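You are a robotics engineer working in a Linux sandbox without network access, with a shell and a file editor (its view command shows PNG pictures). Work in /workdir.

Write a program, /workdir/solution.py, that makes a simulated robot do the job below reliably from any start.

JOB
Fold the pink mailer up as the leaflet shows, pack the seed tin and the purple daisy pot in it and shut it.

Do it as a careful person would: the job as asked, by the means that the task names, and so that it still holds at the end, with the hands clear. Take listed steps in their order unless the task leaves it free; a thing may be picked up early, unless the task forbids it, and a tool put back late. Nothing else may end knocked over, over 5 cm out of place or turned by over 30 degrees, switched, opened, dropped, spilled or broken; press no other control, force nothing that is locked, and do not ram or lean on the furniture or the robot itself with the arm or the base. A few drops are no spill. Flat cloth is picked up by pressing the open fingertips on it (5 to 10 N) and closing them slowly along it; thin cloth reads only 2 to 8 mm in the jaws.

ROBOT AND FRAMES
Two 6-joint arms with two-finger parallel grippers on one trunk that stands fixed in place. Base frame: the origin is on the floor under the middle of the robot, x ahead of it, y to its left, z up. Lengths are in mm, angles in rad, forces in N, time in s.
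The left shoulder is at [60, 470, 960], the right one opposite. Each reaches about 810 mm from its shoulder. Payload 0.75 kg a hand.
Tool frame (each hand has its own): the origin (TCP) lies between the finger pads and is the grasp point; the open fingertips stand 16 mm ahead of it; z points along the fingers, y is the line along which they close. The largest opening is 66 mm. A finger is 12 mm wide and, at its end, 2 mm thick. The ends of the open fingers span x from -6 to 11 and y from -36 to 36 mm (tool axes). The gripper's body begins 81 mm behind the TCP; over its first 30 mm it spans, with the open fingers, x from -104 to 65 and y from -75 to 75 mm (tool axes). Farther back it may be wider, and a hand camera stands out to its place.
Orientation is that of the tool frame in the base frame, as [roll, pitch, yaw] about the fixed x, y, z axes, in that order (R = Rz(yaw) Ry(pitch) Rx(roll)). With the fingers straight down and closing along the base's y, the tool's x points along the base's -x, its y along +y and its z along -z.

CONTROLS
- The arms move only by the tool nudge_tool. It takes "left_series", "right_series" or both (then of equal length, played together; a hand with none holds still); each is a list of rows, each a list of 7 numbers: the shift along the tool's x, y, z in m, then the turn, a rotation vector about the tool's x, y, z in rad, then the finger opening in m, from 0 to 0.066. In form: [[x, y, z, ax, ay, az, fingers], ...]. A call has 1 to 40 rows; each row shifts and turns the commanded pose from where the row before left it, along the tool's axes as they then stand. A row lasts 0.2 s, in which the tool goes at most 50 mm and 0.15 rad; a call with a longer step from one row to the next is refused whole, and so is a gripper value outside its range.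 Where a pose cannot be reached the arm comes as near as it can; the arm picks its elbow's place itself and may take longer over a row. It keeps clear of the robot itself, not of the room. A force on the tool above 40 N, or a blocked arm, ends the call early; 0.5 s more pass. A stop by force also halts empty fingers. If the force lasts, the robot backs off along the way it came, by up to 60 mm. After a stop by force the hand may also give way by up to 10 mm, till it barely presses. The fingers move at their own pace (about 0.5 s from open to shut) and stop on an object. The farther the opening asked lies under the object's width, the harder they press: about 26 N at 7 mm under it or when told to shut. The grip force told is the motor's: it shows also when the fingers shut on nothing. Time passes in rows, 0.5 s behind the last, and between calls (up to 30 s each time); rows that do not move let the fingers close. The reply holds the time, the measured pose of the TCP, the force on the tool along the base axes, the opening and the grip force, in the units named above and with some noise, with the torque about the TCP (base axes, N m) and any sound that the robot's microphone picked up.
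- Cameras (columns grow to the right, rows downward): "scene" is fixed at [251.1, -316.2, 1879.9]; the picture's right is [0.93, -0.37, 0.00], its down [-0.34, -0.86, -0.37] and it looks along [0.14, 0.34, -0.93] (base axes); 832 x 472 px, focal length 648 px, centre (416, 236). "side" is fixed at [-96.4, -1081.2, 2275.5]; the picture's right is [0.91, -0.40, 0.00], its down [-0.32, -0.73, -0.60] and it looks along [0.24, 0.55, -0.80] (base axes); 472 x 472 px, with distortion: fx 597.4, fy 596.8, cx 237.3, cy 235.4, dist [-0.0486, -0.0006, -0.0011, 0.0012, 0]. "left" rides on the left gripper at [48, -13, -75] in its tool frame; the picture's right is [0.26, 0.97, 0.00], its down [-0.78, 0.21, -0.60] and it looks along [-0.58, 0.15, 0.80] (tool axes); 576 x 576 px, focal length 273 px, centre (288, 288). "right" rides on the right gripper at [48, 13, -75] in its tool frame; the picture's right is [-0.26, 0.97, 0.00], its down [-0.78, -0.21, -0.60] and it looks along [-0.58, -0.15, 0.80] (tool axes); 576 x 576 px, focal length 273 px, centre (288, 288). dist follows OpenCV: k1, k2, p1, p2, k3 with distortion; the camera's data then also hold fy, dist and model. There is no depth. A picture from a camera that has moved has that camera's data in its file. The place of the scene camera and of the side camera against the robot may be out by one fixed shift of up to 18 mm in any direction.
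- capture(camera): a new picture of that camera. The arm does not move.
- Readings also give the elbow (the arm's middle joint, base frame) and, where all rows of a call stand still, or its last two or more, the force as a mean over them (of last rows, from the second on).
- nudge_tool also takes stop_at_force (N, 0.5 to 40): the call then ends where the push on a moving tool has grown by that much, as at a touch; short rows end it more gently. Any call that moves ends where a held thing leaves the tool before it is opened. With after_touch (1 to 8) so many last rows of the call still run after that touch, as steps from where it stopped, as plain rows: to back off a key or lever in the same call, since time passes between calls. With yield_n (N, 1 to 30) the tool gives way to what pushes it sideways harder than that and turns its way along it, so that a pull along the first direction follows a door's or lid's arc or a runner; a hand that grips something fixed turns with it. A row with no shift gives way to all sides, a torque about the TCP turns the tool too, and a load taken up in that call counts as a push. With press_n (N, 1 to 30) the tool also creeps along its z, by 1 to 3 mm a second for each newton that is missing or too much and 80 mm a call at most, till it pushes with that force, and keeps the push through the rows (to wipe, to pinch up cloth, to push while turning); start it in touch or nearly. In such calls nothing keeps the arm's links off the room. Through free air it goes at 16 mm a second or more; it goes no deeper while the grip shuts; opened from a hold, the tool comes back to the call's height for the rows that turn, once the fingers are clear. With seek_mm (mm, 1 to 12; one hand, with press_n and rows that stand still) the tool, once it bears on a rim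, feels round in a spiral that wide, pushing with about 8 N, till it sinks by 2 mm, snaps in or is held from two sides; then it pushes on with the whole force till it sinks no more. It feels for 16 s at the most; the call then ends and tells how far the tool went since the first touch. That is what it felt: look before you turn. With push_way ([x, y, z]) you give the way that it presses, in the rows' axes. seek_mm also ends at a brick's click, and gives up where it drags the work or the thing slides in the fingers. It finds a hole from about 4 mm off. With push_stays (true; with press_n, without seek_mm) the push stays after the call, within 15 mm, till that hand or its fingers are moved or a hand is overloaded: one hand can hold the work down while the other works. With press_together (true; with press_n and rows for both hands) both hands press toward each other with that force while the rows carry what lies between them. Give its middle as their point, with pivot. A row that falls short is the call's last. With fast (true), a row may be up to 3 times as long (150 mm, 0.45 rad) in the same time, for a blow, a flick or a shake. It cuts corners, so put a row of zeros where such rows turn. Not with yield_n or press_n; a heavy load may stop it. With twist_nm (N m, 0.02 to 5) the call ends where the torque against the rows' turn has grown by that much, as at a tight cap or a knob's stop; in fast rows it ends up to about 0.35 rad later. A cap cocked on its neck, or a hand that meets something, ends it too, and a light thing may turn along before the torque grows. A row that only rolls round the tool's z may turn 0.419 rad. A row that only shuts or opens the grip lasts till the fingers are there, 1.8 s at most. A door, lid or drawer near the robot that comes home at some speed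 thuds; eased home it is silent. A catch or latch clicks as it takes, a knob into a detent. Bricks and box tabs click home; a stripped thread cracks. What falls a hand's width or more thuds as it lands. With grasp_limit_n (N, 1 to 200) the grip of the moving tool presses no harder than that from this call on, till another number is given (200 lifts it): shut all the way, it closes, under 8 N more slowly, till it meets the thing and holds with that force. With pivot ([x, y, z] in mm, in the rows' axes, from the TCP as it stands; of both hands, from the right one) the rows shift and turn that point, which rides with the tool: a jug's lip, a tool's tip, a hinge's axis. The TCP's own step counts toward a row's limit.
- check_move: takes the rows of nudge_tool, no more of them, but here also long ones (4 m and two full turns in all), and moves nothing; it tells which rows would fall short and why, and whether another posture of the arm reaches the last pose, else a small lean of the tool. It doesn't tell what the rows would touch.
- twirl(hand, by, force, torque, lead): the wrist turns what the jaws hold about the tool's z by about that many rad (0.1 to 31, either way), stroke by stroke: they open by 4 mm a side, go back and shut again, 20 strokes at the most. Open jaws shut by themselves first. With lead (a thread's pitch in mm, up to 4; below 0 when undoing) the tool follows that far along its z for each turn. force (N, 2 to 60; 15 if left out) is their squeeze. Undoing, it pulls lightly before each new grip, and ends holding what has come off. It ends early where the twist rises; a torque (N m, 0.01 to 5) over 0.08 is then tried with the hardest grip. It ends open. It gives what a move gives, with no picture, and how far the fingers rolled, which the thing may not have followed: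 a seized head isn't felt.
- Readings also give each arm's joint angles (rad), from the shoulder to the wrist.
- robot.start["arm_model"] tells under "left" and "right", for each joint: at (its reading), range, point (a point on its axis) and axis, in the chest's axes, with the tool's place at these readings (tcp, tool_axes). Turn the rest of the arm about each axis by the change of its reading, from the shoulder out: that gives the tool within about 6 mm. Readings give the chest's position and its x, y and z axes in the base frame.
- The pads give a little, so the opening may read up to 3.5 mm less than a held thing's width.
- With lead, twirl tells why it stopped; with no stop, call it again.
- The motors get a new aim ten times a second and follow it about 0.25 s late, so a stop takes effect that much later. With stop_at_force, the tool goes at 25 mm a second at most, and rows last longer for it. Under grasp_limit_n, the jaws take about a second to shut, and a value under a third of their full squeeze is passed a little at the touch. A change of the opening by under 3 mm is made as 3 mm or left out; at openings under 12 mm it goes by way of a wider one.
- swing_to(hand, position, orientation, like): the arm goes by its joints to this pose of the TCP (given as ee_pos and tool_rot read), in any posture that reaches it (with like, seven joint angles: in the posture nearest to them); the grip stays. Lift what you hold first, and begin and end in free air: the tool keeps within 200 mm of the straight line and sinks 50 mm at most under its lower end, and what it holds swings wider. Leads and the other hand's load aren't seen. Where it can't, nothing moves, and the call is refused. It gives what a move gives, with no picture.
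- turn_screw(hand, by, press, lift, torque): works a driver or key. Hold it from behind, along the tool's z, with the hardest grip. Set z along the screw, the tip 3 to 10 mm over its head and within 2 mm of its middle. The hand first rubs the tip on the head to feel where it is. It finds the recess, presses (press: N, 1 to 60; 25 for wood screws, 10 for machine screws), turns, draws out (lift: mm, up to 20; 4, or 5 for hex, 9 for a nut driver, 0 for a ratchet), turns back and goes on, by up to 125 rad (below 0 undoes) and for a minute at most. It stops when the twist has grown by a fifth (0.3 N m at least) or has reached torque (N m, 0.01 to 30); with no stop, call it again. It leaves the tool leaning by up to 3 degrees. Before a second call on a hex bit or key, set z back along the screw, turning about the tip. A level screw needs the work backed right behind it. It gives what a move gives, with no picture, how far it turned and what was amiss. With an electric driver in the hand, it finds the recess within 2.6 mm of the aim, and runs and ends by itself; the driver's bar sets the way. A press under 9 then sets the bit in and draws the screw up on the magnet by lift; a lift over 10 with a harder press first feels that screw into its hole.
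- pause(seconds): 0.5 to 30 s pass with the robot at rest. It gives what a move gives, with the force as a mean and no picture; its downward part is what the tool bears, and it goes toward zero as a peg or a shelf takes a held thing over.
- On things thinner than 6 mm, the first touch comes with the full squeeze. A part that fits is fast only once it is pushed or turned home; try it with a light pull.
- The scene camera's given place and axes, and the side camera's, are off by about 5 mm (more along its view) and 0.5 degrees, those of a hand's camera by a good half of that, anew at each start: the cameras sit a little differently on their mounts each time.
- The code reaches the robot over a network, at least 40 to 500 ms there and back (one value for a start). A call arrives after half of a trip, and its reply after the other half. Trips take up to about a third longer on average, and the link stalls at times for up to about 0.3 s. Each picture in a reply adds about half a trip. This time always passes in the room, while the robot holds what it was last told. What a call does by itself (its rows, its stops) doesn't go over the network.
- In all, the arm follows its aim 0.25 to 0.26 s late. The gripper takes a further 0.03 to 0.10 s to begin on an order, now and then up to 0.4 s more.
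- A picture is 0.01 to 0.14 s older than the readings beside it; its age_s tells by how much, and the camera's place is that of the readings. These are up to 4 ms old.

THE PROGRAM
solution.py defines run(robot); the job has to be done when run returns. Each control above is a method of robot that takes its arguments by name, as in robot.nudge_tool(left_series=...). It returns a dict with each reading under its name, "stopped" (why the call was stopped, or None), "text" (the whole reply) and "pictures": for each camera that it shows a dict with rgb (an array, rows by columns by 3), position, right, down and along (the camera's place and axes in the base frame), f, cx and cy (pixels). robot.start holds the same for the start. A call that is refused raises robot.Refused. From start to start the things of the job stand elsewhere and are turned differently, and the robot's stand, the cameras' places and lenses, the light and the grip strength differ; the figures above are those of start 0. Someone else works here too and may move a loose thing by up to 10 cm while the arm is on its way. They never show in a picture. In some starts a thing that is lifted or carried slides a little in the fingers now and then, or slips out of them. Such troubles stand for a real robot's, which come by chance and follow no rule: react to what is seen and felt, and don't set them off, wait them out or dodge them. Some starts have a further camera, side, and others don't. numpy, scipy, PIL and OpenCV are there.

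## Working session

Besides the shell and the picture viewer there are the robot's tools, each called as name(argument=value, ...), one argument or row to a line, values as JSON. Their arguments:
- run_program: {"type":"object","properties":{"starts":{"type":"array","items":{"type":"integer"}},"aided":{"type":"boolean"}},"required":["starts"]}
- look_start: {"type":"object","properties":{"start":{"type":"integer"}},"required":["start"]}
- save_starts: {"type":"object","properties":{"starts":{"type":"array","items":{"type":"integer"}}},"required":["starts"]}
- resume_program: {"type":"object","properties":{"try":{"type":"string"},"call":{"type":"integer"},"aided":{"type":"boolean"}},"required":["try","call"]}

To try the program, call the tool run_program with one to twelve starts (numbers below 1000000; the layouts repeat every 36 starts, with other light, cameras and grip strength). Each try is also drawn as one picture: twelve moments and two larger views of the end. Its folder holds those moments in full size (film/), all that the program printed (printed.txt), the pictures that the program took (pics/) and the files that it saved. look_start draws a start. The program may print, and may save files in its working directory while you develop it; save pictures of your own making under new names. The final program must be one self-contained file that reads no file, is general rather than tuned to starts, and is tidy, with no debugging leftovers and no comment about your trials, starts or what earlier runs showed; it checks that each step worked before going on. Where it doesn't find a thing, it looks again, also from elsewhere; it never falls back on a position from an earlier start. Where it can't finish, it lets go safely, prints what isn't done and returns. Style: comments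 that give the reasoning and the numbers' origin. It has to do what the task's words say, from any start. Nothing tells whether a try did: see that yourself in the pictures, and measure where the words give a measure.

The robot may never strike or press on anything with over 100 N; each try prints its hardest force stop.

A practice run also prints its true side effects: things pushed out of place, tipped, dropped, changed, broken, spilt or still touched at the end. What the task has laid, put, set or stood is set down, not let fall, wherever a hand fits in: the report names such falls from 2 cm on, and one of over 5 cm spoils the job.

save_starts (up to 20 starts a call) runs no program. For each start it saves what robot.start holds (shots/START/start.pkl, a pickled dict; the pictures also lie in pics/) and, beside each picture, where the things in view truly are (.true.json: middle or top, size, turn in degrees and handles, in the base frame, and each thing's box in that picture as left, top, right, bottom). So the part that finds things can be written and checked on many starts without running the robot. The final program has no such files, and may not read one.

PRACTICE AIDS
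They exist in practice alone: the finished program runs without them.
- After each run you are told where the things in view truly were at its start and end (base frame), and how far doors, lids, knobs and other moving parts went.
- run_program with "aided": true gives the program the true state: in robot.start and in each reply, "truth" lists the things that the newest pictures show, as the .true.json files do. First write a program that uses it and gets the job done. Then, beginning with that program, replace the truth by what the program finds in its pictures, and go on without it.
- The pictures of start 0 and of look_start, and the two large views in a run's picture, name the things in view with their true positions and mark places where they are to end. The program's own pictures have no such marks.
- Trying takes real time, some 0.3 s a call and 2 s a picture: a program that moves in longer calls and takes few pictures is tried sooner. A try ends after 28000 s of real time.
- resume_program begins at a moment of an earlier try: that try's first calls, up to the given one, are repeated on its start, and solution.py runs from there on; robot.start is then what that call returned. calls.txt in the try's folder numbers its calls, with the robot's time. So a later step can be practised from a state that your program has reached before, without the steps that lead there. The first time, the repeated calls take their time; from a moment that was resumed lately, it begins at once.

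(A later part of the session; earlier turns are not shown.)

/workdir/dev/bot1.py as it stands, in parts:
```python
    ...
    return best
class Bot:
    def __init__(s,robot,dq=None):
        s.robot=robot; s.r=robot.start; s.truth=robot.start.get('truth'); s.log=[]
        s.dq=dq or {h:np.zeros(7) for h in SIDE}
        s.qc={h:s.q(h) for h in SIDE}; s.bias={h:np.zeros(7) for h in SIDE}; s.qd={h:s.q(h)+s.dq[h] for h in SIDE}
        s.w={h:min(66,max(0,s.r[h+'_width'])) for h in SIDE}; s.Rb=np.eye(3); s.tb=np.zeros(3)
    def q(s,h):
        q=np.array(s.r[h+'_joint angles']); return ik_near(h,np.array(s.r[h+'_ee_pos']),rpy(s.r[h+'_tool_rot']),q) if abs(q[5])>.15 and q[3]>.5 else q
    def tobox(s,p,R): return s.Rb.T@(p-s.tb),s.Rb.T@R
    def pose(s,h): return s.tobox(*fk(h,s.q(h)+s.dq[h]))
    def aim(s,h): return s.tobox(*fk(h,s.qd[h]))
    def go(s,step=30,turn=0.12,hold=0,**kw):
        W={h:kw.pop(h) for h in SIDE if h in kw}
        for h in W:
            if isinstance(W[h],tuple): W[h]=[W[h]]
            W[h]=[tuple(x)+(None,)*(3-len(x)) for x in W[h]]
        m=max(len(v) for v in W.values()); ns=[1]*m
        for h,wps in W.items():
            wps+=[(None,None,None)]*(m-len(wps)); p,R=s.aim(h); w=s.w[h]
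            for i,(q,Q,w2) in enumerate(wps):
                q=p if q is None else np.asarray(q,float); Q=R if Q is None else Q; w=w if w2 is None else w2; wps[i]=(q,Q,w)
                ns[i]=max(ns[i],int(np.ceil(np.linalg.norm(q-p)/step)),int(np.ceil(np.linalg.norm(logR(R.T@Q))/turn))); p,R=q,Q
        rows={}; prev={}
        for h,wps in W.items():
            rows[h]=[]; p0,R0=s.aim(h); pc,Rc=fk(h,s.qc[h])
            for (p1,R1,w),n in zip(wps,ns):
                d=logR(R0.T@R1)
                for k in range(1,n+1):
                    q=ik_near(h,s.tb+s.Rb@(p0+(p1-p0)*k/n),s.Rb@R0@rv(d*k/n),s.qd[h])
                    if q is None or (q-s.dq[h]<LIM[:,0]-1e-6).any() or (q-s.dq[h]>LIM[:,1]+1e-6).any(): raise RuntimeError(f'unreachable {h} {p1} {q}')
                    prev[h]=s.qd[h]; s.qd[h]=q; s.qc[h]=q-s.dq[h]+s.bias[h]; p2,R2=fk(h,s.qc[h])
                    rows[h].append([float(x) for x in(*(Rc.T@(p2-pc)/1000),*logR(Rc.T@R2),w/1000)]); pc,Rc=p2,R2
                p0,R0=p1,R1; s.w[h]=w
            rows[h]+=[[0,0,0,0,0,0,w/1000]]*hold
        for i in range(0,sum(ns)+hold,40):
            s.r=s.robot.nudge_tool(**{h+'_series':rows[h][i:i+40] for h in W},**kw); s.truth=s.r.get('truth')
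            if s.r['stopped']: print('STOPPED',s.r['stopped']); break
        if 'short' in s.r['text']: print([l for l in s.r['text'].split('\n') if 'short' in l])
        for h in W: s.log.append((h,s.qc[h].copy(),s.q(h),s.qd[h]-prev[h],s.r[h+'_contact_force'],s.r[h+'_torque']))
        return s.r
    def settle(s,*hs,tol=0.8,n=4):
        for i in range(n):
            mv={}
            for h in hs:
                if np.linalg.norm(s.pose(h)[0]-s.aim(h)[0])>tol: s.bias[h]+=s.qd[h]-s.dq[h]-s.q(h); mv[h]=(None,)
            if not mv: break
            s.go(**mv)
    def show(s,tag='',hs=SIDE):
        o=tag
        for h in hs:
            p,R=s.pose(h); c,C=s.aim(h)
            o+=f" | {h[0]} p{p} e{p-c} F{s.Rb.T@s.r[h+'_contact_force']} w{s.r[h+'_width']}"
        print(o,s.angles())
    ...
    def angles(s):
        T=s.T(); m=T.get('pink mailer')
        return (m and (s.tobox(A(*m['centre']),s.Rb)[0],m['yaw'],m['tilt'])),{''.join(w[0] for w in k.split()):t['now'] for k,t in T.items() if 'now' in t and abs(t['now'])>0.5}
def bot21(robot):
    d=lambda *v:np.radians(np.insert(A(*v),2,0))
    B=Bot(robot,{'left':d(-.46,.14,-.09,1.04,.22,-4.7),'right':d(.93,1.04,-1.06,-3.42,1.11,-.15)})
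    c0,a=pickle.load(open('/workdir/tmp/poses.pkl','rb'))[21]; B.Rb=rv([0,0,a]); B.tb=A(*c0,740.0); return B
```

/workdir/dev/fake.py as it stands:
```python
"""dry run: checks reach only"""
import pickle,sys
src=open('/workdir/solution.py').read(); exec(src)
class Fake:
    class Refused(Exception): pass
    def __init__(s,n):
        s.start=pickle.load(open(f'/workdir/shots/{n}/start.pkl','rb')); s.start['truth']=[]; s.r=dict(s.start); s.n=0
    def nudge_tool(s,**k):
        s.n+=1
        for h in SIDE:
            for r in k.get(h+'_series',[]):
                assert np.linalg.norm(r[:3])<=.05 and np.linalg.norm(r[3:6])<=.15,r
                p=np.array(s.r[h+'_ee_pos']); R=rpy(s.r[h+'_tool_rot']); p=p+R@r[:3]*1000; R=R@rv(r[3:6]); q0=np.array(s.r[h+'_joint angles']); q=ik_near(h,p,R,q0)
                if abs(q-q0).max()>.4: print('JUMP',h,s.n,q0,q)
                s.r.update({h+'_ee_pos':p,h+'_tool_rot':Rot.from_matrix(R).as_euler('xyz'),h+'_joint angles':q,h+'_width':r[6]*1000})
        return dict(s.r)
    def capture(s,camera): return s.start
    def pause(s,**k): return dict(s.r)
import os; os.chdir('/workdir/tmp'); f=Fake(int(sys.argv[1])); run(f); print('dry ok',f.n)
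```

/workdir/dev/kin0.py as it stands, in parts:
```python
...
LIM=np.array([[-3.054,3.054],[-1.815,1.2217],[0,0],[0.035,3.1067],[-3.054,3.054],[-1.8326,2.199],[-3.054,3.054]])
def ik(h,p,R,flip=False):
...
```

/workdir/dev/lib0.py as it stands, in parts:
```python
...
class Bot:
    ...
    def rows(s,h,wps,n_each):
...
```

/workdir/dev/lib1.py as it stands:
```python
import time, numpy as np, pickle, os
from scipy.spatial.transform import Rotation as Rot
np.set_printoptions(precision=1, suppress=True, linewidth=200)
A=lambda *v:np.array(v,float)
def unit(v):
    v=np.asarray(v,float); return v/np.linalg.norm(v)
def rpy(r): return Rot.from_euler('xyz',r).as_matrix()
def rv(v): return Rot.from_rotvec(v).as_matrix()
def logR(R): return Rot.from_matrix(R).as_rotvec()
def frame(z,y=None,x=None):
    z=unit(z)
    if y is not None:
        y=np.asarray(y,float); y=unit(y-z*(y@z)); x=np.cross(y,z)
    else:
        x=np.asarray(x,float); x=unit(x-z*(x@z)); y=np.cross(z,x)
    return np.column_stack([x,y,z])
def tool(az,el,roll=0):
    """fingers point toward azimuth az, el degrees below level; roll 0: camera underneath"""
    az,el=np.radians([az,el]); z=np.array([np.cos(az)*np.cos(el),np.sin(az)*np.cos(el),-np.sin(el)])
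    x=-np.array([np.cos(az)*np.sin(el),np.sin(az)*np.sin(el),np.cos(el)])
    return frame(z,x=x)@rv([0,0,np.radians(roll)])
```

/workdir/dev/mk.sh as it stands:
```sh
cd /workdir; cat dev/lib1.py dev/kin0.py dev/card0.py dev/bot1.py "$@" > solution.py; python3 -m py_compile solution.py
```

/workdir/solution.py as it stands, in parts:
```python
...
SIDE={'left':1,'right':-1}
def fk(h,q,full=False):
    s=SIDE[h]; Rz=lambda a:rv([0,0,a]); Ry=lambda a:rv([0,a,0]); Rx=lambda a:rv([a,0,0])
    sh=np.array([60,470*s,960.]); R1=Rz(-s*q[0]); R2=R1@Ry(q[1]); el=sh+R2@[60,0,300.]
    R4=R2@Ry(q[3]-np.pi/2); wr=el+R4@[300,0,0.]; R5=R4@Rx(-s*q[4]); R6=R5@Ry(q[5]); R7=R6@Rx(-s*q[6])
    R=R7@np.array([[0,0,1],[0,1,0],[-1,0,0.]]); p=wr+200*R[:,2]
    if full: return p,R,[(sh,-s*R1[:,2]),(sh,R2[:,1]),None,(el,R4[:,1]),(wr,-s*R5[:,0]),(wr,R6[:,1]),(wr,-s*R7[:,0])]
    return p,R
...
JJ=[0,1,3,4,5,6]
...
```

run_program(
  starts=[21,30],
)

```text
start 21: the program ran to its end; ended at 89 s after 48 calls; force stops 0; side effects: none; picture: runs/009_start21/film.png
truly, at the start (base frame, mm): pink mailer middle [344.0, 71.0, 741.0], turned -89.0 degrees; seed tin middle [460.0, -129.0, 749.0], turned 55.0 degrees; pink mailer inside top [348.0, 71.0, 743.0], turned -89.0 degrees; purple daisy pot middle [611.0, -109.0, 758.0], turned -142.0 degrees; pink mailer left back ear middle [427.0, 176.0, 741.0], turned to 0.0 degrees (shut 90.0, open 0.0); pink mailer left outer wall middle [342.0, 187.0, 741.0], turned to -0.0 degrees (shut 90.0, open 0.0); pink mailer left wall top middle [341.0, 223.0, 741.0], turned to 0.0 degrees (shut 90.0, open 0.0); pink mailer back wall middle [430.0, 73.0, 741.0], turned to -0.0 degrees (shut 90.0, open 0.0); pink mailer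 left inner wall middle [341.0, 258.0, 741.0], turned to 0.0 degrees (shut 90.0, open 0.0); pink mailer left front ear middle [257.0, 174.0, 741.0], turned to -0.0 degrees (shut 90.0, open 0.0); pink mailer left lid wing middle [514.0, 170.0, 741.0], turned to 0.0 degrees (shut 90.0, open 0.0); pink mailer front wall middle [258.0, 70.0, 741.0], turned to -0.0 degrees (shut 90.0, open 0.0); pink mailer lid middle [515.0, 74.0, 741.0], turned to -0.0 degrees (shut 90.0, open 0.0); pink mailer right back ear middle [430.0, -31.0, 741.0], turned to 0.0 degrees (shut 90.0, open 0.0); pink mailer right outer wall middle [345.0, -45.0, 741.0], turned to -0.0 degrees (shut 90.0, open 0.0); pink mailer right lid wing middle [517.0, -22.0, 741.0], turned to 0.0 degrees (shut 90.0, open 0.0)
truly, at the end (base frame, mm): pink mailer middle [344.0, 71.0, 741.0], turned -89.0 degrees; seed tin middle [460.0, -129.0, 749.0], turned 55.0 degrees; pink mailer inside top [348.0, 71.0, 743.0], turned -89.0 degrees; purple daisy pot middle [611.0, -109.0, 758.0], turned -142.0 degrees; pink mailer right inner wall middle [347.0, -116.0, 741.0], turned to 0.0 degrees (shut 90.0, open 0.0); pink mailer right wall top middle [346.0, -80.0, 741.0], turned to 0.0 degrees (shut 90.0, open 0.0); pink mailer left outer wall middle [342.0, 187.0, 741.0], turned to -0.0 degrees (shut 90.0, open 0.0); pink mailer left back ear middle [427.0, 176.0, 741.0], turned to 0.0 degrees (shut 90.0, open 0.0); pink mailer left wall top middle [341.0, 223.0, 741.0], turned to 0.0 degrees (shut 90.0, open 0.0); pink mailer right outer wall middle [345.0, -45.0, 741.0], turned to -0.0 degrees (shut 90.0, open 0.0); pink mailer left inner wall middle [341.0, 258.0, 741.0], turned to 0.0 degrees (shut 90.0,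 open 0.0); pink mailer back wall middle [430.0, 73.0, 741.0], turned to -0.0 degrees (shut 90.0, open 0.0); pink mailer left front ear middle [257.0, 174.0, 741.0], turned to -0.0 degrees (shut 90.0, open 0.0); pink mailer right front ear middle [260.0, -34.0, 741.0], turned to -0.0 degrees (shut 90.0, open 0.0); pink mailer right back ear middle [430.0, -31.0, 741.0], turned to 0.0 degrees (shut 90.0, open 0.0); pink mailer front wall middle [258.0, 70.0, 741.0], turned to -0.0 degrees (shut 90.0, open 0.0)
truly, parts that move: pink mailer left back ear turns from 90 (shut) to 0 (open) degrees: 0 at the start, 0 to 0 on the way, 0 at the end; pink mailer left outer wall turns from 90 (shut) to 0 (open) degrees: -0 at the start, -0 to -0 on the way, -0 at the end; pink mailer left wall top turns from 90 (shut) to 0 (open) degrees: 0 at the start, 0 to 0 on the way, 0 at the end; pink mailer back wall turns from 90 (shut) to 0 (open) degrees: -0 at the start, -0 to -0 on the way, -0 at the end; pink mailer left inner wall turns from 90 (shut) to 0 (open) degrees: 0 at the start, 0 to 0 on the way, 0 at the end; pink mailer left front ear turns from 90 (shut) to 0 (open) degrees: -0 at the start, -0 to -0 on the way, -0 at the end; pink mailer left lid wing turns from 90 (shut) to 0 (open) degrees: 0 at the start, 0 to 0 on the way, 0 at the end; pink mailer front wall turns from 90 (shut) to 0 (open) degrees: -0 at the start, -0 to -0 on the way, -0 at the end

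start 30: the program ran to its end; ended at 74 s after 48 calls; force stops 0; side effects: none; picture: runs/009_start30/film.png
truly, at the start (base frame, mm): pink mailer middle [304.0, 130.0, 741.0], turned -89.0 degrees; seed tin middle [327.0, -202.0, 749.0], turned -103.0 degrees; pink mailer inside top [308.0, 130.0, 743.0], turned -89.0 degrees; purple daisy pot middle [461.0, -104.0, 758.0], turned 80.0 degrees; pink mailer left back ear middle [387.0, 235.0, 741.0], turned to 0.0 degrees (shut 90.0, open 0.0); pink mailer left lid wing middle [474.0, 229.0, 741.0], turned to 0.0 degrees (shut 90.0, open 0.0); pink mailer back wall middle [390.0, 132.0, 741.0], turned to -0.0 degrees (shut 90.0, open 0.0); pink mailer left outer wall middle [302.0, 246.0, 741.0], turned to -0.0 degrees (shut 90.0, open 0.0); pink mailer lid middle [475.0, 133.0, 741.0], turned to -0.0 degrees (shut 90.0, open 0.0); pink mailer left wall top middle [302.0, 282.0, 741.0], turned to 0.0 degrees (shut 90.0, open 0.0); pink mailer left inner wall middle [301.0, 317.0, 741.0], turned to 0.0 degrees (shut 90.0, open 0.0); pink mailer tuck flap middle [556.0, 134.0, 741.0], turned to -0.0 degrees (shut 90.0, open 0.0); pink mailer right inner wall middle [306.0, -57.0, 741.0], turned to 0.0 degrees (shut 90.0, open 0.0); pink mailer right wall top middle [306.0, -22.0, 741.0], turned to 0.0 degrees (shut 90.0, open 0.0); pink mailer left front ear middle [217.0, 233.0, 741.0], turned to -0.0 degrees (shut 90.0, open 0.0); pink mailer right outer wall middle [305.0, 14.0, 741.0], turned to -0.0 degrees (shut 90.0, open 0.0)
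truly, at the end (base frame, mm): pink mailer middle [304.0, 130.0, 741.0], turned -89.0 degrees; seed tin middle [327.0, -202.0, 749.0], turned -103.0 degrees; pink mailer inside top [308.0, 130.0, 743.0], turned -89.0 degrees; purple daisy pot middle [461.0, -104.0, 758.0], turned 80.0 degrees; pink mailer back wall middle [390.0, 132.0, 741.0], turned to -0.0 degrees (shut 90.0, open 0.0); pink mailer left back ear middle [387.0, 235.0, 741.0], turned to 0.0 degrees (shut 90.0, open 0.0); pink mailer right inner wall middle [306.0, -57.0, 741.0], turned to 0.0 degrees (shut 90.0, open 0.0); pink mailer left outer wall middle [302.0, 246.0, 741.0], turned to -0.0 degrees (shut 90.0, open 0.0); pink mailer lid middle [475.0, 133.0, 741.0], turned to -0.0 degrees (shut 90.0, open 0.0); pink mailer right wall top middle [306.0, -22.0, 741.0], turned to 0.0 degrees (shut 90.0, open 0.0); pink mailer left lid wing middle [474.0, 229.0, 741.0], turned to 0.0 degrees (shut 90.0, open 0.0); pink mailer right back ear middle [390.0, 28.0, 741.0], turned to 0.0 degrees (shut 90.0, open 0.0); pink mailer left wall top middle [302.0, 282.0, 741.0], turned to 0.0 degrees (shut 90.0, open 0.0); pink mailer front wall middle [218.0, 129.0, 741.0], turned to -0.0 degrees (shut 90.0, open 0.0); pink mailer right outer wall middle [305.0, 14.0, 741.0], turned to -0.0 degrees (shut 90.0, open 0.0); pink mailer left front ear middle [217.0, 233.0, 741.0], turned to -0.0 degrees (shut 90.0, open 0.0)
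truly, parts that move: pink mailer left back ear turns from 90 (shut) to 0 (open) degrees: 0 at the start, 0 to 0 on the way, 0 at the end; pink mailer left lid wing turns from 90 (shut) to 0 (open) degrees: 0 at the start, 0 to 0 on the way, 0 at the end; pink mailer back wall turns from 90 (shut) to 0 (open) degrees: -0 at the start, -0 to -0 on the way, -0 at the end; pink mailer left outer wall turns from 90 (shut) to 0 (open) degrees: -0 at the start, -0 to -0 on the way, -0 at the end; pink mailer lid turns from 90 (shut) to 0 (open) degrees: -0 at the start, -0 to -0 on the way, -0 at the end; pink mailer left wall top turns from 90 (shut) to 0 (open) degrees: 0 at the start, 0 to 0 on the way, 0 at the end; pink mailer left inner wall turns from 90 (shut) to 0 (open) degrees: 0 at the start, 0 to 0 on the way, 0 at the end; pink mailer tuck flap turns from 90 (shut) to 0 (open) degrees: -0 at the start, -0 to -0 on the way, -0 at the end
```

```bash
cd /workdir; cat > tmp/fr.py <<'E'
exec(open('solution.py').read())
def grav(h,q):
    p,Q,J=fk(h,q,True); el=J[3][0]; wr=J[4][0]; sh=J[0][0]
    ms=[((sh+el)/2,.8,1),((el+wr)/2,.85,3),(wr+90*Q[:,2]-10*Q[:,0],1.0,6)]
    return np.array([sum(m*9.81*np.cross((x-J[j][0])/1000,[0,0,-1])@J[j][1] for x,m,last in ms if last>=j) for j in JJ])
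def jac(h,q):
    p,Q,J=fk(h,q,True); return np.array([np.r_[np.cross(J[j][1],(p-J[j][0])/1000),J[j][1]] for j in JJ]).T
np.set_printoptions(precision=2)
for st in(21,30):
  D=pickle.load(open(f'runs/009_start{st}/log.pkl','rb'))
  for h in SIDE:
    E=[];S=[];G=[];Tq=[];P=[]
    for a,b in zip(D[:-1],D[1:]):
        qc,q,qd,F,T,t=b[h]; mv=(q-a[h][1])[JJ]
        if np.allclose(qd,a[h][2]): P.append(mv*1000); continue
        E.append((qc-q)[JJ]*1000); S.append(np.sign(mv)*(abs(mv)>.004)); G.append(grav(h,q)); Tq.append(-jac(h,q).T@np.r_[F,T])
    E,S,G,Tq=map(np.array,(E,S,G,Tq)); print(st,h,'creep',np.abs(P).reshape(-1,3,6).mean(0).round(1).tolist())
    for j in range(6):
        ok=S[:,j]!=0; X=np.c_[S[ok,j],G[ok,j],np.ones(ok.sum())]; c=np.linalg.lstsq(X,E[ok,j],rcond=1e-3)[0]; c2=np.linalg.lstsq(X,Tq[ok,j],rcond=1e-3)[0]
        print('  j',j,'b,g,c',c,'rms',np.std(E[ok,j]-X@c).round(1),' tau',c2,np.std(Tq[ok,j]-X@c2).round(2),'G range',G[:,j].min().round(1),G[:,j].max().round(1),'G0',grav(h,D[0][h][1])[j].round(1))
E
python3 tmp/fr.py
```

```text
21 left creep [[0.5, 1.6, 1.9, 3.3, 1.0, 2.7], [0.4, 0.4, 1.1, 0.9, 1.2, 1.0], [0.4, 0.6, 1.7, 1.7, 1.4, 2.5]]
  j 0 b,g,c [ 1.81  0.   -0.71] rms 3.4  tau [0.16 0.   0.02] 0.36 G range 0.0 0.0 G0 0.0
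  j 1 b,g,c [ 9.94 -2.08 13.43] rms 4.6  tau [ 0.59 -0.12  0.38] 0.54 G range 3.7 7.6 G0 7.6
  j 2 b,g,c [  7.32   5.13 -22.24] rms 3.0  tau [ 1.24 -0.23  0.78] 0.4 G range 2.8 4.0 G0 4.2
  j 3 b,g,c [ 2.71 -5.64 -6.03] rms 8.1  tau [0.02 0.1  0.02] 0.15 G range -0.3 -0.1 G0 0.1
  j 4 b,g,c [ 2.63 -0.67  0.02] rms 4.0  tau [ 0.12  0.01 -0.  ] 0.64 G range -0.3 0.5 G0 0.1
  j 5 b,g,c [  2.63 -14.86   4.02] rms 9.9  tau [-0.    0.04  0.01] 0.04 G range -0.0 0.1 G0 -0.0
21 right creep [[0.3, 0.5, 2.0, 2.7, 1.4, 3.6], [0.5, 0.9, 1.4, 1.1, 1.3, 0.7], [0.5, 1.1, 1.8, 0.8, 1.3, 1.0]]
  j 0 b,g,c [2.26 0.   3.1 ] rms 4.2  tau [ 0.1   0.   -0.02] 0.38 G range 0.0 0.0 G0 0.0
  j 1 b,g,c [ 8.98 -1.03 -3.33] rms 5.0  tau [ 0.56 -0.09  0.09] 0.71 G range 3.8 7.6 G0 5.8
  j 2 b,g,c [ 7.22 -4.48 11.08] rms 5.4  tau [ 1.3   0.09 -0.53] 0.67 G range 2.9 3.9 G0 4.2
  j 3 b,g,c [ 1.42 26.23 34.99] rms 9.5  tau [-0.03 -0.14  0.04] 0.17 G range -0.3 -0.0 G0 -0.1
  j 4 b,g,c [  3.34 -15.52   6.73] rms 4.7  tau [ 0.12 -0.07 -0.05] 0.71 G range -0.3 0.5 G0 0.0
  j 5 b,g,c [ -2.3  101.93 -17.3 ] rms 10.1  tau [-0.   -0.11  0.01] 0.05 G range -0.1 0.1 G0 0.0
30 left creep [[0.4, 0.3, 0.9, 0.8, 0.5, 1.6], [0.3, 0.6, 0.7, 0.7, 1.1, 0.9], [1.2, 0.7, 1.5, 2.3, 1.3, 2.9]]
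  j 0 b,g,c [2.29 0.   0.38] rms 2.2  tau [0.15 0.   0.01] 0.4 G range 0.0 0.0 G0 0.0
  j 1 b,g,c [ 9.51 -1.09  4.9 ] rms 2.4  tau [ 0.53 -0.11  0.36] 0.53 G range 3.7 7.6 G0 7.1
  j 2 b,g,c [ 6.97 -4.91 15.92] rms 2.5  tau [ 1.21  0.36 -1.39] 0.38 G range 2.8 4.0 G0 4.2
  j 3 b,g,c [  2.89 -10.35  -0.41] rms 7.4  tau [ 0.03 -0.22 -0.02] 0.17 G range -0.3 -0.1 G0 0.1
  j 4 b,g,c [3.82 0.17 2.24] rms 4.0  tau [ 0.12  0.02 -0.01] 0.6 G range -0.3 0.5 G0 0.1
  j 5 b,g,c [  4.41 -55.67   3.3 ] rms 7.2  tau [0.01 0.01 0.01] 0.05 G range -0.0 0.1 G0 -0.0
30 right creep [[0.6, 1.3, 1.5, 1.9, 2.1, 2.2], [0.6, 0.6, 1.0, 1.7, 2.1, 1.5], [0.4, 1.9, 2.8, 1.6, 1.1, 2.0]]
  j 0 b,g,c [ 2.34  0.   -0.52] rms 2.7  tau [ 0.07  0.   -0.03] 0.41 G range 0.0 0.0 G0 0.0
  j 1 b,g,c [10.84 -2.02  9.27] rms 4.9  tau [ 0.62 -0.14  0.52] 0.71 G range 3.8 7.6 G0 7.1
  j 2 b,g,c [ 7.11 -0.98  3.23] rms 2.2  tau [ 1.25  0.09 -0.4 ] 0.35 G range 3.0 4.0 G0 4.2
  j 3 b,g,c [  2.98 -15.38 -14.01] rms 6.9  tau [-0.01 -0.28 -0.01] 0.15 G range -0.4 -0.1 G0 0.1
  j 4 b,g,c [ 4.72  1.7  -1.54] rms 4.1  tau [ 0.05 -0.08  0.02] 0.62 G range -0.3 0.5 G0 0.0
  j 5 b,g,c [  1.85 -68.06   8.43] rms 6.6  tau [-0.    0.36  0.  ] 0.04 G range -0.1 0.1 G0 -0.0
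```

```bash
cd /workdir; cat > tmp/fr2.py <<'E'
exec(open('tmp/fr.py').read().split('np.set_print')[0])
np.set_printoptions(precision=1)
b0=A(2.2,9.7,7.1,3,3.5,3)/1000
for st in(21,30):
  D=pickle.load(open(f'runs/009_start{st}/log.pkl','rb'))
  for h in SIDE:
    o=[]
    for a,b in zip(D[:-1],D[1:]):
        qc,q,qd,F,T,t=b[h]; mv=(q-a[h][1])[JJ]
        if np.allclose(qd,a[h][2]):
            o.append(np.r_[0,jac(h,q)@mv*1000]); continue
        s=np.clip(mv/.004,-1,1); o.append(np.r_[1,jac(h,q)@((qc-q)[JJ]-b0*s)*1000])
    o=np.array(o); m=o[o[:,0]==1,1:].reshape(4,9,6); print(st,h,'mean',m.mean(1)[:,:3].round(1).tolist(),'std',m.std(1).mean(0),'pause rms',np.sqrt((o[o[:,0]==0,1:]**2).mean(0)))
    if st==21 and h=='right': print(o[:24,1:].T)
E
python3 tmp/fr2.py
```

```text
21 left mean [[0.8, -0.6, 0.0], [1.7, 0.1, 2.4], [2.1, 0.1, 0.1], [1.6, -0.5, 0.8]] std [0.9 0.9 2.7 4.3 5.2 2.3] pause rms [0.6 0.3 0.5 1.3 1.6 0.5]
21 right mean [[0.7, 5.1, 5.6], [0.8, 5.3, 8.8], [-0.4, 3.6, 3.5], [-0.2, 5.0, 7.4]] std [1.6 1.3 1.8 3.4 5.6 2.9] pause rms [0.6 0.3 0.7 1.1 2.4 1.7]
[[  4.7  -0.4   2.    1.2   0.5  -0.2  -0.   -0.9  -0.2  -0.2   0.4   0.2  -1.    0.9   2.1  -1.5  -1.    2.7   1.8   1.1   2.2   0.5   0.3   0.9]
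 [  7.7   5.4   4.3   4.2   3.5   5.7   5.6   3.3   6.4   0.3   0.3   0.6   6.5   6.    5.1   4.8   5.2   9.6   4.3   3.    3.5  -0.    0.2   0.2]
 [  6.    6.3   6.8   5.1   2.    3.2   6.8   6.8   7.4   0.2   0.3   0.3   7.2   6.5  10.7   3.9   7.3  11.6  10.3   9.3  12.5   0.9   0.7   2. ]
 [ 19.9  27.9  23.4  23.   22.7  19.1  26.5  25.   24.1  -0.2  -0.    1.8  25.9  20.2  27.8  17.5  24.5  25.6  29.5  24.8  23.8  -1.3   1.1   1.8]
 [ -8.8  -4.7  -3.4  -2.9   2.    7.7  -6.9   1.   -3.6   2.   -0.   -0.8  -0.8  -4.2 -15.7  -2.4  -3.8 -12.6 -12.3  -7.1 -14.7  -4.5  -2.5  -4.2]
 [  3.7   3.   -1.1   2.1  -0.9   0.3  -1.4   1.    4.3   3.9  -0.   -0.    7.9  -5.2  -3.2  -4.5  -4.5  -1.5  -2.2  -2.1   1.    3.4  -1.2   1. ]]
30 left mean [[-0.1, -0.8, 0.8], [0.9, -1.0, 2.7], [-0.3, 0.1, -0.1], [-0.3, -0.5, 2.1]] std [0.8 0.6 1.6 2.9 4.4 3.1] pause rms [0.5 0.2 0.4 1.  1.8 0.9]
30 right mean [[1.3, -0.4, 0.2], [1.1, -0.4, 2.7], [0.0, -1.9, -0.8], [0.1, -1.0, 0.0]] std [1.1 0.9 2.  3.5 5.6 2.9] pause rms [0.5 0.3 0.5 1.2 1.8 2.1]
```

```bash
cd /workdir; python3 - <<'E'
s=open('dev/bot1.py').read()
s=s.replace("class Bot:","PLAY=A(2.2,9.7,0,7.1,3,3.5,3)/1000\nclass Bot:")
s=s.replace("s.Rb=np.eye(3); s.tb=np.zeros(3)","s.Rb=np.eye(3); s.tb=np.zeros(3); s.dir={h:np.zeros(7) for h in SIDE}")
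s=s.replace("def go(s,step=30,turn=0.12,hold=0,**kw):","def go(s,step=30,turn=0.12,hold=0,free=(),**kw):")
s=s.replace("rows={}; prev={}","rows={}; prev={}; qs={h:s.q(h) for h in W}")
s=s.replace("prev[h]=s.qd[h]; s.qd[h]=q; s.qc[h]=q-s.dq[h]+s.bias[h];","""prev[h]=s.qd[h] if rows[h] or h not in free else qs[h]+s.dq[h]; dd=q-prev[h]
                    s.dir[h]=np.clip(s.dir[h]+dd/.0005,-1,1) if rows[h] or h not in free else np.clip(s.dir[h]+dd/.001,-1,1)
                    s.qd[h]=q; s.qc[h]=q-s.dq[h]+s.bias[h]+PLAY*s.dir[h];""")
s=s.replace("        for h in W: s.log","""        for h in free:
            q=s.q(h); mv=q-qs[h]; off=s.qc[h]-q-s.bias[h]
            sure=(abs(mv)>.002)&(abs(s.dir[h])>.99)
            s.bias[h]+=np.where(sure,.7*(off-PLAY*s.dir[h]),.7*(off-np.clip(off,-PLAY,PLAY)))
        for h in W: s.log""")
s=s.replace("""s.bias[h]+=s.qd[h]-s.dq[h]-s.q(h); mv[h]=(None,)""","mv[h]=(None,)").replace("s.go(**mv)","s.go(free=list(mv),**mv)")
s+='''
def at(P,R,loc,w=None): return (A(*P)-R@A(*loc),R,w)
LR=('left','right')
'''
open('dev/bot1.py','w').write(s)
E
cat > dev/e4.py <<'E'
def run(robot):
    B=bot21(robot); TIP=(2.5,0,15)
    try:
        Rr=tool(75,55,0); Rl=tool(-90,35,-90); LOW=(2.5,34.7,15)
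        B.go(right=([0,-300,150],tool(60,70,0),0),left=at((0,240,120),Rl,LOW,66),free=LR)
        B.go(right=at((0,-20,30),Rr,TIP),left=at((0,228,25),Rl,LOW),free=LR); B.show('above')
        B.go(right=at((0,-20,10),Rr,TIP),left=at((0,228,8),Rl,LOW),free=LR); B.show('above'); B.settle(*LR); B.show('settled')
        B.go(right=at((0,-20,-10),Rr,TIP),left=at((0,228,-2),Rl,LOW),step=5); B.show('down')
        def sh(t):
            print(t,B.pose('left')[0]+B.pose('left')[1]@LOW,B.r['left_contact_force'],B.angles())
        for v in(224,221,218,215,212,209):
            B.go(left=at((0,v,-2),Rl,LOW),step=3); sh(f'v{v}')
        for v,z in((209,2),(209,6),(209,12),(206,25),(198,45)):
            B.go(left=at((0,v,z),Rl,LOW),step=3); sh(f'z{z}')
    finally: pickle.dump(B.log,open('log.pkl','wb'))
E
sh dev/mk.sh dev/e4.py; python3 dev/fake.py 21 | tail -1
```

```text
dry ok 19
```

run_program(
  starts=[21],
  aided=true,
)

```text
start 21: the program ran to its end; ended at 30 s after 19 calls; force stops 0; side effects: gift box is still touched; picture: runs/010_start21/film.png
truly, at the start (base frame, mm): pink mailer middle [344.0, 71.0, 741.0], turned -89.0 degrees; seed tin middle [460.0, -129.0, 749.0], turned 55.0 degrees; pink mailer inside top [348.0, 71.0, 743.0], turned -89.0 degrees; purple daisy pot middle [611.0, -109.0, 758.0], turned -142.0 degrees; pink mailer left back ear middle [427.0, 176.0, 741.0], turned to 0.0 degrees (shut 90.0, open 0.0); pink mailer left outer wall middle [342.0, 187.0, 741.0], turned to -0.0 degrees (shut 90.0, open 0.0); pink mailer left wall top middle [341.0, 223.0, 741.0], turned to 0.0 degrees (shut 90.0, open 0.0); pink mailer back wall middle [430.0, 73.0, 741.0], turned to -0.0 degrees (shut 90.0, open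 0.0); pink mailer left inner wall middle [341.0, 258.0, 741.0], turned to 0.0 degrees (shut 90.0, open 0.0); pink mailer left front ear middle [257.0, 174.0, 741.0], turned to -0.0 degrees (shut 90.0, open 0.0); pink mailer left lid wing middle [514.0, 170.0, 741.0], turned to 0.0 degrees (shut 90.0, open 0.0); pink mailer front wall middle [258.0, 70.0, 741.0], turned to -0.0 degrees (shut 90.0, open 0.0); pink mailer lid middle [515.0, 74.0, 741.0], turned to -0.0 degrees (shut 90.0, open 0.0); pink mailer right back ear middle [430.0, -31.0, 741.0], turned to 0.0 degrees (shut 90.0, open 0.0); pink mailer right outer wall middle [345.0, -45.0, 741.0], turned to -0.0 degrees (shut 90.0, open 0.0); pink mailer right lid wing middle [517.0, -22.0, 741.0], turned to 0.0 degrees (shut 90.0, open 0.0)
truly, at the end (base frame, mm): pink mailer middle [349.0, 74.0, 741.0], turned -89.0 degrees; seed tin middle [460.0, -129.0, 749.0], turned 55.0 degrees; pink mailer inside top [353.0, 74.0, 743.0], turned -89.0 degrees; purple daisy pot middle [611.0, -109.0, 758.0], turned -142.0 degrees; pink mailer left inner wall middle [345.0, 261.0, 743.0], turned to 0.9 degrees (shut 90.0, open 0.0); pink mailer left wall top middle [346.0, 226.0, 742.0], turned to 0.9 degrees (shut 90.0, open 0.0); pink mailer back wall middle [435.0, 76.0, 742.0], turned to 0.0 degrees (shut 90.0, open 0.0); pink mailer right outer wall middle [351.0, -42.0, 742.0], turned to 0.0 degrees (shut 90.0, open 0.0); pink mailer front wall middle [262.0, 73.0, 742.0], turned to 0.0 degrees (shut 90.0, open 0.0); pink mailer left outer wall middle [346.0, 190.0, 741.0], turned to -0.0 degrees (shut 90.0, open 0.0); pink mailer right back ear middle [435.0, -28.0, 742.0], turned to 0.0 degrees (shut 90.0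, open 0.0); pink mailer right front ear middle [265.0, -31.0, 742.0], turned to 0.0 degrees (shut 90.0, open 0.0); pink mailer right wall top middle [351.0, -78.0, 742.0], turned to -0.0 degrees (shut 90.0, open 0.0); pink mailer left front ear middle [262.0, 177.0, 742.0], turned to 0.0 degrees (shut 90.0, open 0.0); pink mailer left back ear middle [432.0, 180.0, 742.0], turned to 0.0 degrees (shut 90.0, open 0.0); pink mailer right inner wall middle [352.0, -113.0, 742.0], turned to -0.0 degrees (shut 90.0, open 0.0)
truly, parts that move: pink mailer left back ear turns from 90 (shut) to 0 (open) degrees: 0 at the start, 0 to 0 on the way, 0 at the end; pink mailer left outer wall turns from 90 (shut) to 0 (open) degrees: -0 at the start, -0 to 1.3 on the way, -0 at the end; pink mailer left wall top turns from 90 (shut) to 0 (open) degrees: 0 at the start, 0 to 0.9 on the way, 0.9 at the end; pink mailer back wall turns from 90 (shut) to 0 (open) degrees: -0 at the start, -0 to -0 on the way, 0 at the end; pink mailer left inner wall turns from 90 (shut) to 0 (open) degrees: 0 at the start, 0 to 0.9 on the way, 0.9 at the end; pink mailer left front ear turns from 90 (shut) to 0 (open) degrees: -0 at the start, -0 to -0 on the way, 0 at the end; pink mailer left lid wing turns from 90 (shut) to 0 (open) degrees: 0 at the start, 0 to 0 on the way, 0 at the end; pink mailer front wall turns from 90 (shut) to 0 (open) degrees: -0 at the start, -0 to -0 on the way, 0 at the end
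above | l p[  2.4 218.9  62.8] e[-0.1 -1.5  0.7] F[-4.1  0.8  3.2] w66.1 | r p[  1.9 -30.2  36.9] e[ 3.6 -3.9 -6.8] F[-4.5 -5.1  2.1] w0.0 ((array([ 0.3, -0.3,  1. ]), -89.0, 0), {})
above | l p[  4.5 220.6  46. ] e[2.  0.2 1. ] F[-2.9  0.5  3. ] w66.1 | r p[  0.4 -25.4  24.5] e[2.1 1.  0.8] F[-1.  -1.3  3.9] w0.0 ((array([ 0.3, -0.3,  1. ]), -89.0, 0), {})
settled | l p[  0.9 219.9  43.9] e[-1.6 -0.5 -1.2] F[-0.1 -0.3  1.5] w66.1 | r p[ -2.  -26.   23.1] e[-0.3  0.3 -0.6] F[-1.5 -1.8 -3.1] w0.0 ((array([ 0.3, -0.3,  1. ]), -89.0, 0), {})
down | l p[  4.1 219.7  36.8] e[ 1.6 -0.7  1.8] F[-2.4  0.9  5.5] w65.7 | r p[  2.7 -20.7  17.9] e[ 4.4  5.6 14.2] F[-6.7 -9.  15.7] w0.0 ((array([3.3, 5.6, 1. ]), -89.0, 0), {})
v224 [  3.3 226.5  -0.2] [-2.1, 4.7, 8.7] ((array([3.3, 5.6, 1. ]), -89.0, 0), {})
v221 [  6.2 225.7  -0.3] [-3.0, 5.2, 7.6] ((array([3.3, 5.6, 1. ]), -89.0, 0), {})
v218 [  6.5 225.6  -0.4] [-1.5, 7.6, 8.2] ((array([3.3, 5.6, 1. ]), -89.0, 0), {})
v215 [  7.8 225.4  -0.3] [-1.6, 10.1, 9.7] ((array([3.3, 5.6, 1. ]), -89.0, 0), {})
v212 [  8.5 224.2  -0.3] [-2.7, 11.0, 10.9] ((array([4.3, 3.6, 1. ]), -89.0, 0), {})
v209 [  9.  223.5  -0.6] [-4.7, 15.1, 12.6] ((array([4.3, 3.6, 1. ]), -89.0, 0), {})
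z2 [  9.  223.2  -0. ] [4.7, 9.8, -5.9] ((array([4.3, 3.6, 1. ]), -89.0, 0), {})
z6 [  6.5 222.4   3.9] [4.0, 9.7, -6.3] ((array([4.3, 2.6, 1. ]), -89.0, 0), {'liw': 0.6, 'lwt': 0.7, 'low': 1.3})
z12 [ -2.9 209.1  11.2] [3.9, -0.5, -6.5] ((array([4.3, 2.6, 1. ]), -89.0, 0), {'liw': 0.9, 'lwt': 0.9})
z25 [ -1.8 206.3  24.8] [2.9, -0.1, -6.2] ((array([4.3, 2.6, 1. ]), -89.0, 0), {'liw': 0.9, 'lwt': 0.9})
z45 [ -2.4 198.6  44.6] [3.6, 0.2, -4.9] ((array([5.3, 2.6, 1. ]), -89.0, 0), {'liw': 0.9, 'lwt': 0.9})
```

```bash
cd /workdir; cat > tmp/st.py <<'E'
exec(open('tmp/fr.py').read().split('np.set_print')[0])
np.set_printoptions(precision=2)
for f in('008_start21','010_start21'):
    for h,qc,q,dq,F,T in pickle.load(open(f'runs/{f}/log.pkl','rb')):
        if f[2]=='0' or h=='left': print(h[0],((qc-q)[JJ]*1000).round(0),-jac(h,q).T@np.r_[F,T])
E
python3 tmp/st.py | sed -n '3,40p'
```

```text
l [ -8.   6.  -5. -17. -11.   1.] [-0.53  0.24 -1.09  0.33 -0.78 -0.01]
l [ -9.   4.  -0. -14. -14.  -0.] [-0.25  0.03 -0.95  0.29 -0.57 -0.03]
l [ -9.   1.   6.  -5. -11.  -6.] [ 0.13 -0.36  0.33 -0.15  0.26 -0.  ]
l [-9. 12. -2. -5. -9. -3.] [-0.21  0.43 -0.66  0.29 -0.69  0.01]
l [-10.  12.  -4.  -9.  -7.  -6.] [-0.44  0.24 -1.11  0.46 -0.69  0.04]
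l [-10.   8.  -3.  -7.  -7.  -6.] [-0.14  0.68 -0.67  0.3  -0.64  0.04]
l [-9.  8. -4. -9. -9. -5.] [-0.52  0.26 -0.97  0.37 -0.7  -0.01]
l [ -8.   9.  -3.  -7. -11.  -7.] [-0.09  1.51 -1.4   0.48 -1.19 -0.11]
l [ -7.  19.  -7.  -6. -13. -17.] [ 0.16  2.81 -1.38  0.53 -1.68 -0.13]
l [ 14.  11.  -6.   3. -18. -20.] [ 1.51  1.87 -1.55  0.71 -0.79 -0.09]
l [ 22.  12.  -8.  -3. -17. -16.] [ 2.02  2.46 -1.21  0.6  -0.8  -0.11]
l [ 25.  12.  -7.  -3. -16. -14.] [ 2.14  2.12 -1.97  0.93 -0.67 -0.06]
l [ 26.  11.  -5.  -7. -14. -12.] [ 1.82  2.06 -1.29  0.66 -0.64 -0.02]
l [ 31.  11.  -5.  -4. -15. -11.] [ 2.75  2.65 -0.81  0.43 -0.42 -0.07]
l [ 32.  11.  -3.  -0. -15. -11.] [ 2.36  3.2  -1.29  0.68 -0.89 -0.02]
l [ -9.  10.   3.  -7. -13.  -7.] [-0.34  1.07 -0.7   0.29 -1.05  0.01]
l [ -8. -12.   9. -17. -12.   4.] [ 0.37 -0.55  1.14 -0.46  0.54  0.03]
l [ -8. -15.  11.  -6. -11.  -4.] [ 0.55 -1.46  0.72 -0.27  1.14 -0.02]
l [ -9. -17.  11.  -9.  -9.  -2.] [ 0.48 -1.42  0.57 -0.24  1.1  -0.06]
l [ -1. -19.  11.  -7.  -9.   4.] [ 0.46 -1.27  0.81 -0.32  1.15 -0.02]
l [  1. -10.   7.  -6. -11.  -4.] [ 0.95 -1.1   0.6  -0.23  0.94 -0.03]
l [-4.  7.  7. -4. -2. -4.] [-0.05  0.93  0.78 -0.33 -0.22  0.02]
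r [  2.  -2. -17.  31.   0. -20.] [-0.1  -0.28 -1.69  0.16 -1.    0.02]
l [ -4.   9.  -8. -10.  -8.  -3.] [-0.69  0.23 -1.37  0.58 -0.9   0.04]
r [  8. -11.  -9.  54.  -2. -39.] [-0.64  0.16 -1.59  0.02 -0.8  -0.03]
l [ -4.   8.  -0.   1. -13. -12.] [-0.48  0.34 -0.94  0.39 -0.77  0.03]
r [  8.  -9.  -6.  41.   2. -24.] [-0.18  1.89  0.63 -0.05 -0.07  0.01]
l [  0.   4.  10.  -4. -10.  -8.] [ 0.67  0.3   0.74 -0.23  0.1   0.01]
r [  9. -29.   2.  33.   6. -19.] [ 0.92 -0.66  0.88 -0.03  0.76 -0.03]
l [-2. -9. -3. -7. -8. -7.] [ 0.03 -1.68 -0.92  0.36  0.96 -0.03]
r [  6. -30. -14.  56.   0. -43.] [ 0.38 -1.85 -1.69  0.13 -0.53 -0.02]
l [ -8.  10.   2.   0.  -8. -12.] [-0.45  0.36 -1.16  0.45 -0.81  0.01]
r [ -1. -31. -14.  53.   5. -37.] [-0.41 -1.07 -0.96  0.13 -0.48  0.08]
l [-9.  6.  9. -9. -8. -0.] [-0.09  0.43  0.11 -0.06 -0.24  0.01]
r [ -2. -32. -13.  55.  12. -43.] [-0.11 -2.12 -1.74  0.06 -0.4  -0.06]
l [-10.  11.   1.  -4. -13. -16.] [-0.21  1.03 -0.67  0.2  -0.98 -0.08]
r [ 4.  6. -5. 24. -4. -7.] [-0.82  6.97  1.07 -0.17 -0.76 -0.01]
l [  8.  11.  -1.  -6. -15.  -6.] [ 0.86  1.97 -0.39  0.21 -0.96 -0.06]
```

```bash
cd /workdir; cat > dev/bot2.py <<'E'
JJ=[0,1,3,4,5,6]; LR=('left','right')
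PLAY=A(2.2,9.7,0,7.1,2,3,2)/1000
KP=A(68,200,1,200,15,40,15)
def ik_near(h,p,R,q0):
    best=None
    for fl in(False,True):
        q=ik(h,p,R,fl)
        if q is None: return None
        for j in(4,6): q[j]=q0[j]+(q[j]-q0[j]+np.pi)%(2*np.pi)-np.pi
        if best is None or abs(q-q0).sum()<abs(best-q0).sum(): best=q
    return best
def levers(h,q,loc=(0,0,0)):
    p,R,J=fk(h,q,True); p=p+R@loc
    return np.array([np.zeros(3) if j is None else np.cross(j[1],p-j[0]) for j in J])
def at(P,R,loc,w=None,F=None): return (A(*P)-R@A(*loc),R,w,F)
class Bot:
    def __init__(s,robot,dq=None):
        s.robot=robot; s.r=robot.start; s.truth=robot.start.get('truth'); s.log=[]
        s.dq=dq or {h:np.zeros(7) for h in SIDE}
        s.cmd={h:s.read(h) for h in SIDE}; s.qd={h:s.q(h)+s.dq[h] for h in SIDE}; s.dir={h:np.zeros(7) for h in SIDE}
        s.w={h:min(66,max(0,s.r[h+'_width'])) for h in SIDE}; s.Rb=np.eye(3); s.tb=np.zeros(3); s.F={h:np.zeros(3) for h in SIDE}
        s.loc={h:A(2.5,0,15) for h in SIDE}
    def read(s,h): return np.array(s.r[h+'_ee_pos']),rpy(s.r[h+'_tool_rot'])
    def q(s,h):
        q=np.array(s.r[h+'_joint angles']); p,R=s.read(h)
        for i in range(2):
            p2,R2,J=fk(h,q,True); M=np.array([np.zeros(6) if j is None else np.r_[np.cross(j[1],p2-j[0])/200,j[1]] for j in J])
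            q=q+np.linalg.solve(M@M.T+1e-3*np.eye(7),M@np.r_[(p-p2)/200,logR(R@R2.T)])
        return q
    def tobox(s,p,R): return s.Rb.T@(p-s.tb),s.Rb.T@R
    def pose(s,h): return s.tobox(*fk(h,s.q(h)+s.dq[h]))
    def aim(s,h): return s.tobox(*fk(h,s.qd[h]))
    def pt(s,h): p,R=s.pose(h); return p+R@s.loc[h]
    def go(s,step=30,turn=0.12,hold=0,free=(),**kw):
        W={h:kw.pop(h) for h in SIDE if h in kw}
        for h in W:
            if isinstance(W[h],tuple): W[h]=[W[h]]
            W[h]=[tuple(x)+(None,)*(4-len(x)) for x in W[h]]
        m=max(len(v) for v in W.values()); ns=[1]*m
        for h,wps in W.items():
            wps+=[(None,)*4]*(m-len(wps)); p,R=s.aim(h); w=s.w[h]; F=s.F[h]
            for i,(q,Q,w2,F2) in enumerate(wps):
                q=p if q is None else np.asarray(q,float); Q=R if Q is None else Q; w=w if w2 is None else w2; F2=F if F2 is None else A(*F2); wps[i]=(q,Q,w,F2)
                ns[i]=max(ns[i],int(np.ceil(np.linalg.norm(q-p)/step)),int(np.ceil(np.linalg.norm(logR(R.T@Q))/turn)),int(np.ceil(np.linalg.norm(F2-F)/5))); p,R,F=q,Q,F2
        rows={}; qs={h:s.q(h) for h in W}
        for h,wps in W.items():
            rows[h]=[]; p0,R0=s.aim(h); pc,Rc=s.cmd[h]; F0=s.F[h]
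            for (p1,R1,w,F1),n in zip(wps,ns):
                d=logR(R0.T@R1)
                for k in range(1,n+1):
                    q=ik_near(h,s.tb+s.Rb@(p0+(p1-p0)*k/n),s.Rb@R0@rv(d*k/n),s.qd[h])
                    if q is None or (q-s.dq[h]<LIM[:,0]-1e-6).any() or (q-s.dq[h]>LIM[:,1]+1e-6).any(): raise RuntimeError(f'unreachable {h} {p1} {q}')
                    if rows[h] or h not in free: s.dir[h]=np.clip(s.dir[h]+(q-s.qd[h])/.0005,-1,1)
                    else: s.dir[h]=np.clip(s.dir[h]+(q-qs[h]-s.dq[h])/.001,-1,1)
                    s.qd[h]=q; F=F0+(F1-F0)*k/n
                    p2,R2=fk(h,q-s.dq[h]+PLAY*s.dir[h]+levers(h,q,s.loc[h])@(s.Rb@F)/1000/KP)
                    rows[h].append([float(x) for x in(*(Rc.T@(p2-pc)/1000),*logR(Rc.T@R2),w/1000)]); pc,Rc=p2,R2
                p0,R0,F0=p1,R1,F1; s.w[h]=w
            s.cmd[h]=(pc,Rc); s.F[h]=F0; rows[h]+=[[0,0,0,0,0,0,w/1000]]*hold
        for i in range(0,sum(ns)+hold,40):
            s.r=s.robot.nudge_tool(**{h+'_series':rows[h][i:i+40] for h in W},**kw); s.truth=s.r.get('truth')
            if s.r['stopped']: print('STOPPED',s.r['stopped']); break
        for l in s.r['text'].split('\n'):
            if any(k in l for k in('short','sound','heard','click')): print('   >>',l)
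        for h in W: s.log.append((h,s.cmd[h],s.q(h),s.dir[h].copy(),s.r.get(h+'_mean force',s.r[h+'_contact_force']),s.r[h+'_torque']))
        for h in free:
            q=s.q(h); pc,Rc=s.cmd[h]; off=s.qd[h]-s.dq[h]+PLAY*s.dir[h]-q
            sure=(abs(q-qs[h])>.002)&(abs(s.dir[h])>.99)
            p,R=fk(h,q+np.where(sure,PLAY*s.dir[h],np.clip(off,-PLAY,PLAY)))
            s.cmd[h]=(pc+.7*(p-pc),rv(.7*logR(R@Rc.T))@Rc)
        return s.r
    def settle(s,*hs,tol=0.8,n=4):
        for i in range(n):
            mv={h:(None,) for h in hs if np.linalg.norm(s.pose(h)[0]-s.aim(h)[0])>tol}
            if not mv: break
            s.go(free=list(mv),**mv)
    def show(s,tag='',hs=SIDE):
        o=tag
        for h in hs:
            o+=f" | {h[0]} p{s.pt(h)} e{s.pose(h)[0]-s.aim(h)[0]} F{s.Rb.T@s.r[h+'_contact_force']}"+(f" w{s.r[h+'_width']}" if 0<s.r[h+'_width']<65 else '')
        print(o,*s.angles())
    def cap(s,c):
        r=s.robot.capture(camera=c); s.truth=r.get('truth'); return r['pictures'][c]
    def T(s): return {t['name'].replace('pink mailer ',''):t for t in s.truth or []}
    def angles(s):
        T=s.T(); m=T.get('pink mailer')
        return (m and f"box{s.tobox(A(*m['centre']),s.Rb)[0]} {m['yaw']} {m['tilt']}"),' '.join(''.join(w[0] for w in k.split())+f"={t['now']:.0f}" for k,t in sorted(T.items()) if 'now' in t and abs(t['now'])>0.5)
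def bot21(robot):
    d=lambda *v:np.radians(np.insert(A(*v),2,0))
    B=Bot(robot,{'left':d(-.46,.14,-.09,1.04,.22,-4.7),'right':d(.93,1.04,-1.06,-3.42,1.11,-.15)})
    c0,a=pickle.load(open('/workdir/tmp/poses.pkl','rb'))[21]; B.Rb=rv([0,0,a]); B.tb=A(*c0,740.0); return B
E
sed -i 's/bot1/bot2/' dev/mk.sh
cat > dev/e6.py <<'E'
def run(robot):
    B=bot21(robot); TIP=(2.5,0,15); out=[]
    try:
        for PL,RL,PR,RR in(((0,270,0),tool(-30,80,0),(-30,-260,0),tool(45,70,0)),((110,200,0),tool(-80,45,-40),(0,-240,0),tool(95,45,0))):
            P={'left':A(*PL),'right':A(*PR)}; R={'left':RL,'right':RR}
            for z in(90,25,6): B.go(**{h:at(P[h]+[0,0,z],R[h],TIP,0) for h in LR},free=LR); B.show(str(z))
            B.go(**{h:at(P[h],R[h],TIP) for h in LR},step=3); B.show('0'); n=len(B.log)
            for F in((0,0,-5),(0,0,-10),(0,0,-20),(6,0,-20),(-6,0,-20),(0,6,-20),(0,-6,-20),(0,0,-25),(0,0,-10)):
                B.go(**{h:(None,None,None,F) for h in LR},hold=3); B.show(str(F))
            out+=B.log[n-2:]
            B.go(**{h:[(None,None,None,(0,0,0)),at(P[h]+[0,0,90],R[h],TIP)] for h in LR},free=LR)
    finally: pickle.dump(out,open('log.pkl','wb'))
E
sh dev/mk.sh dev/e6.py; python3 dev/fake.py 21 | tail -1
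```

```text
dry ok 28
```

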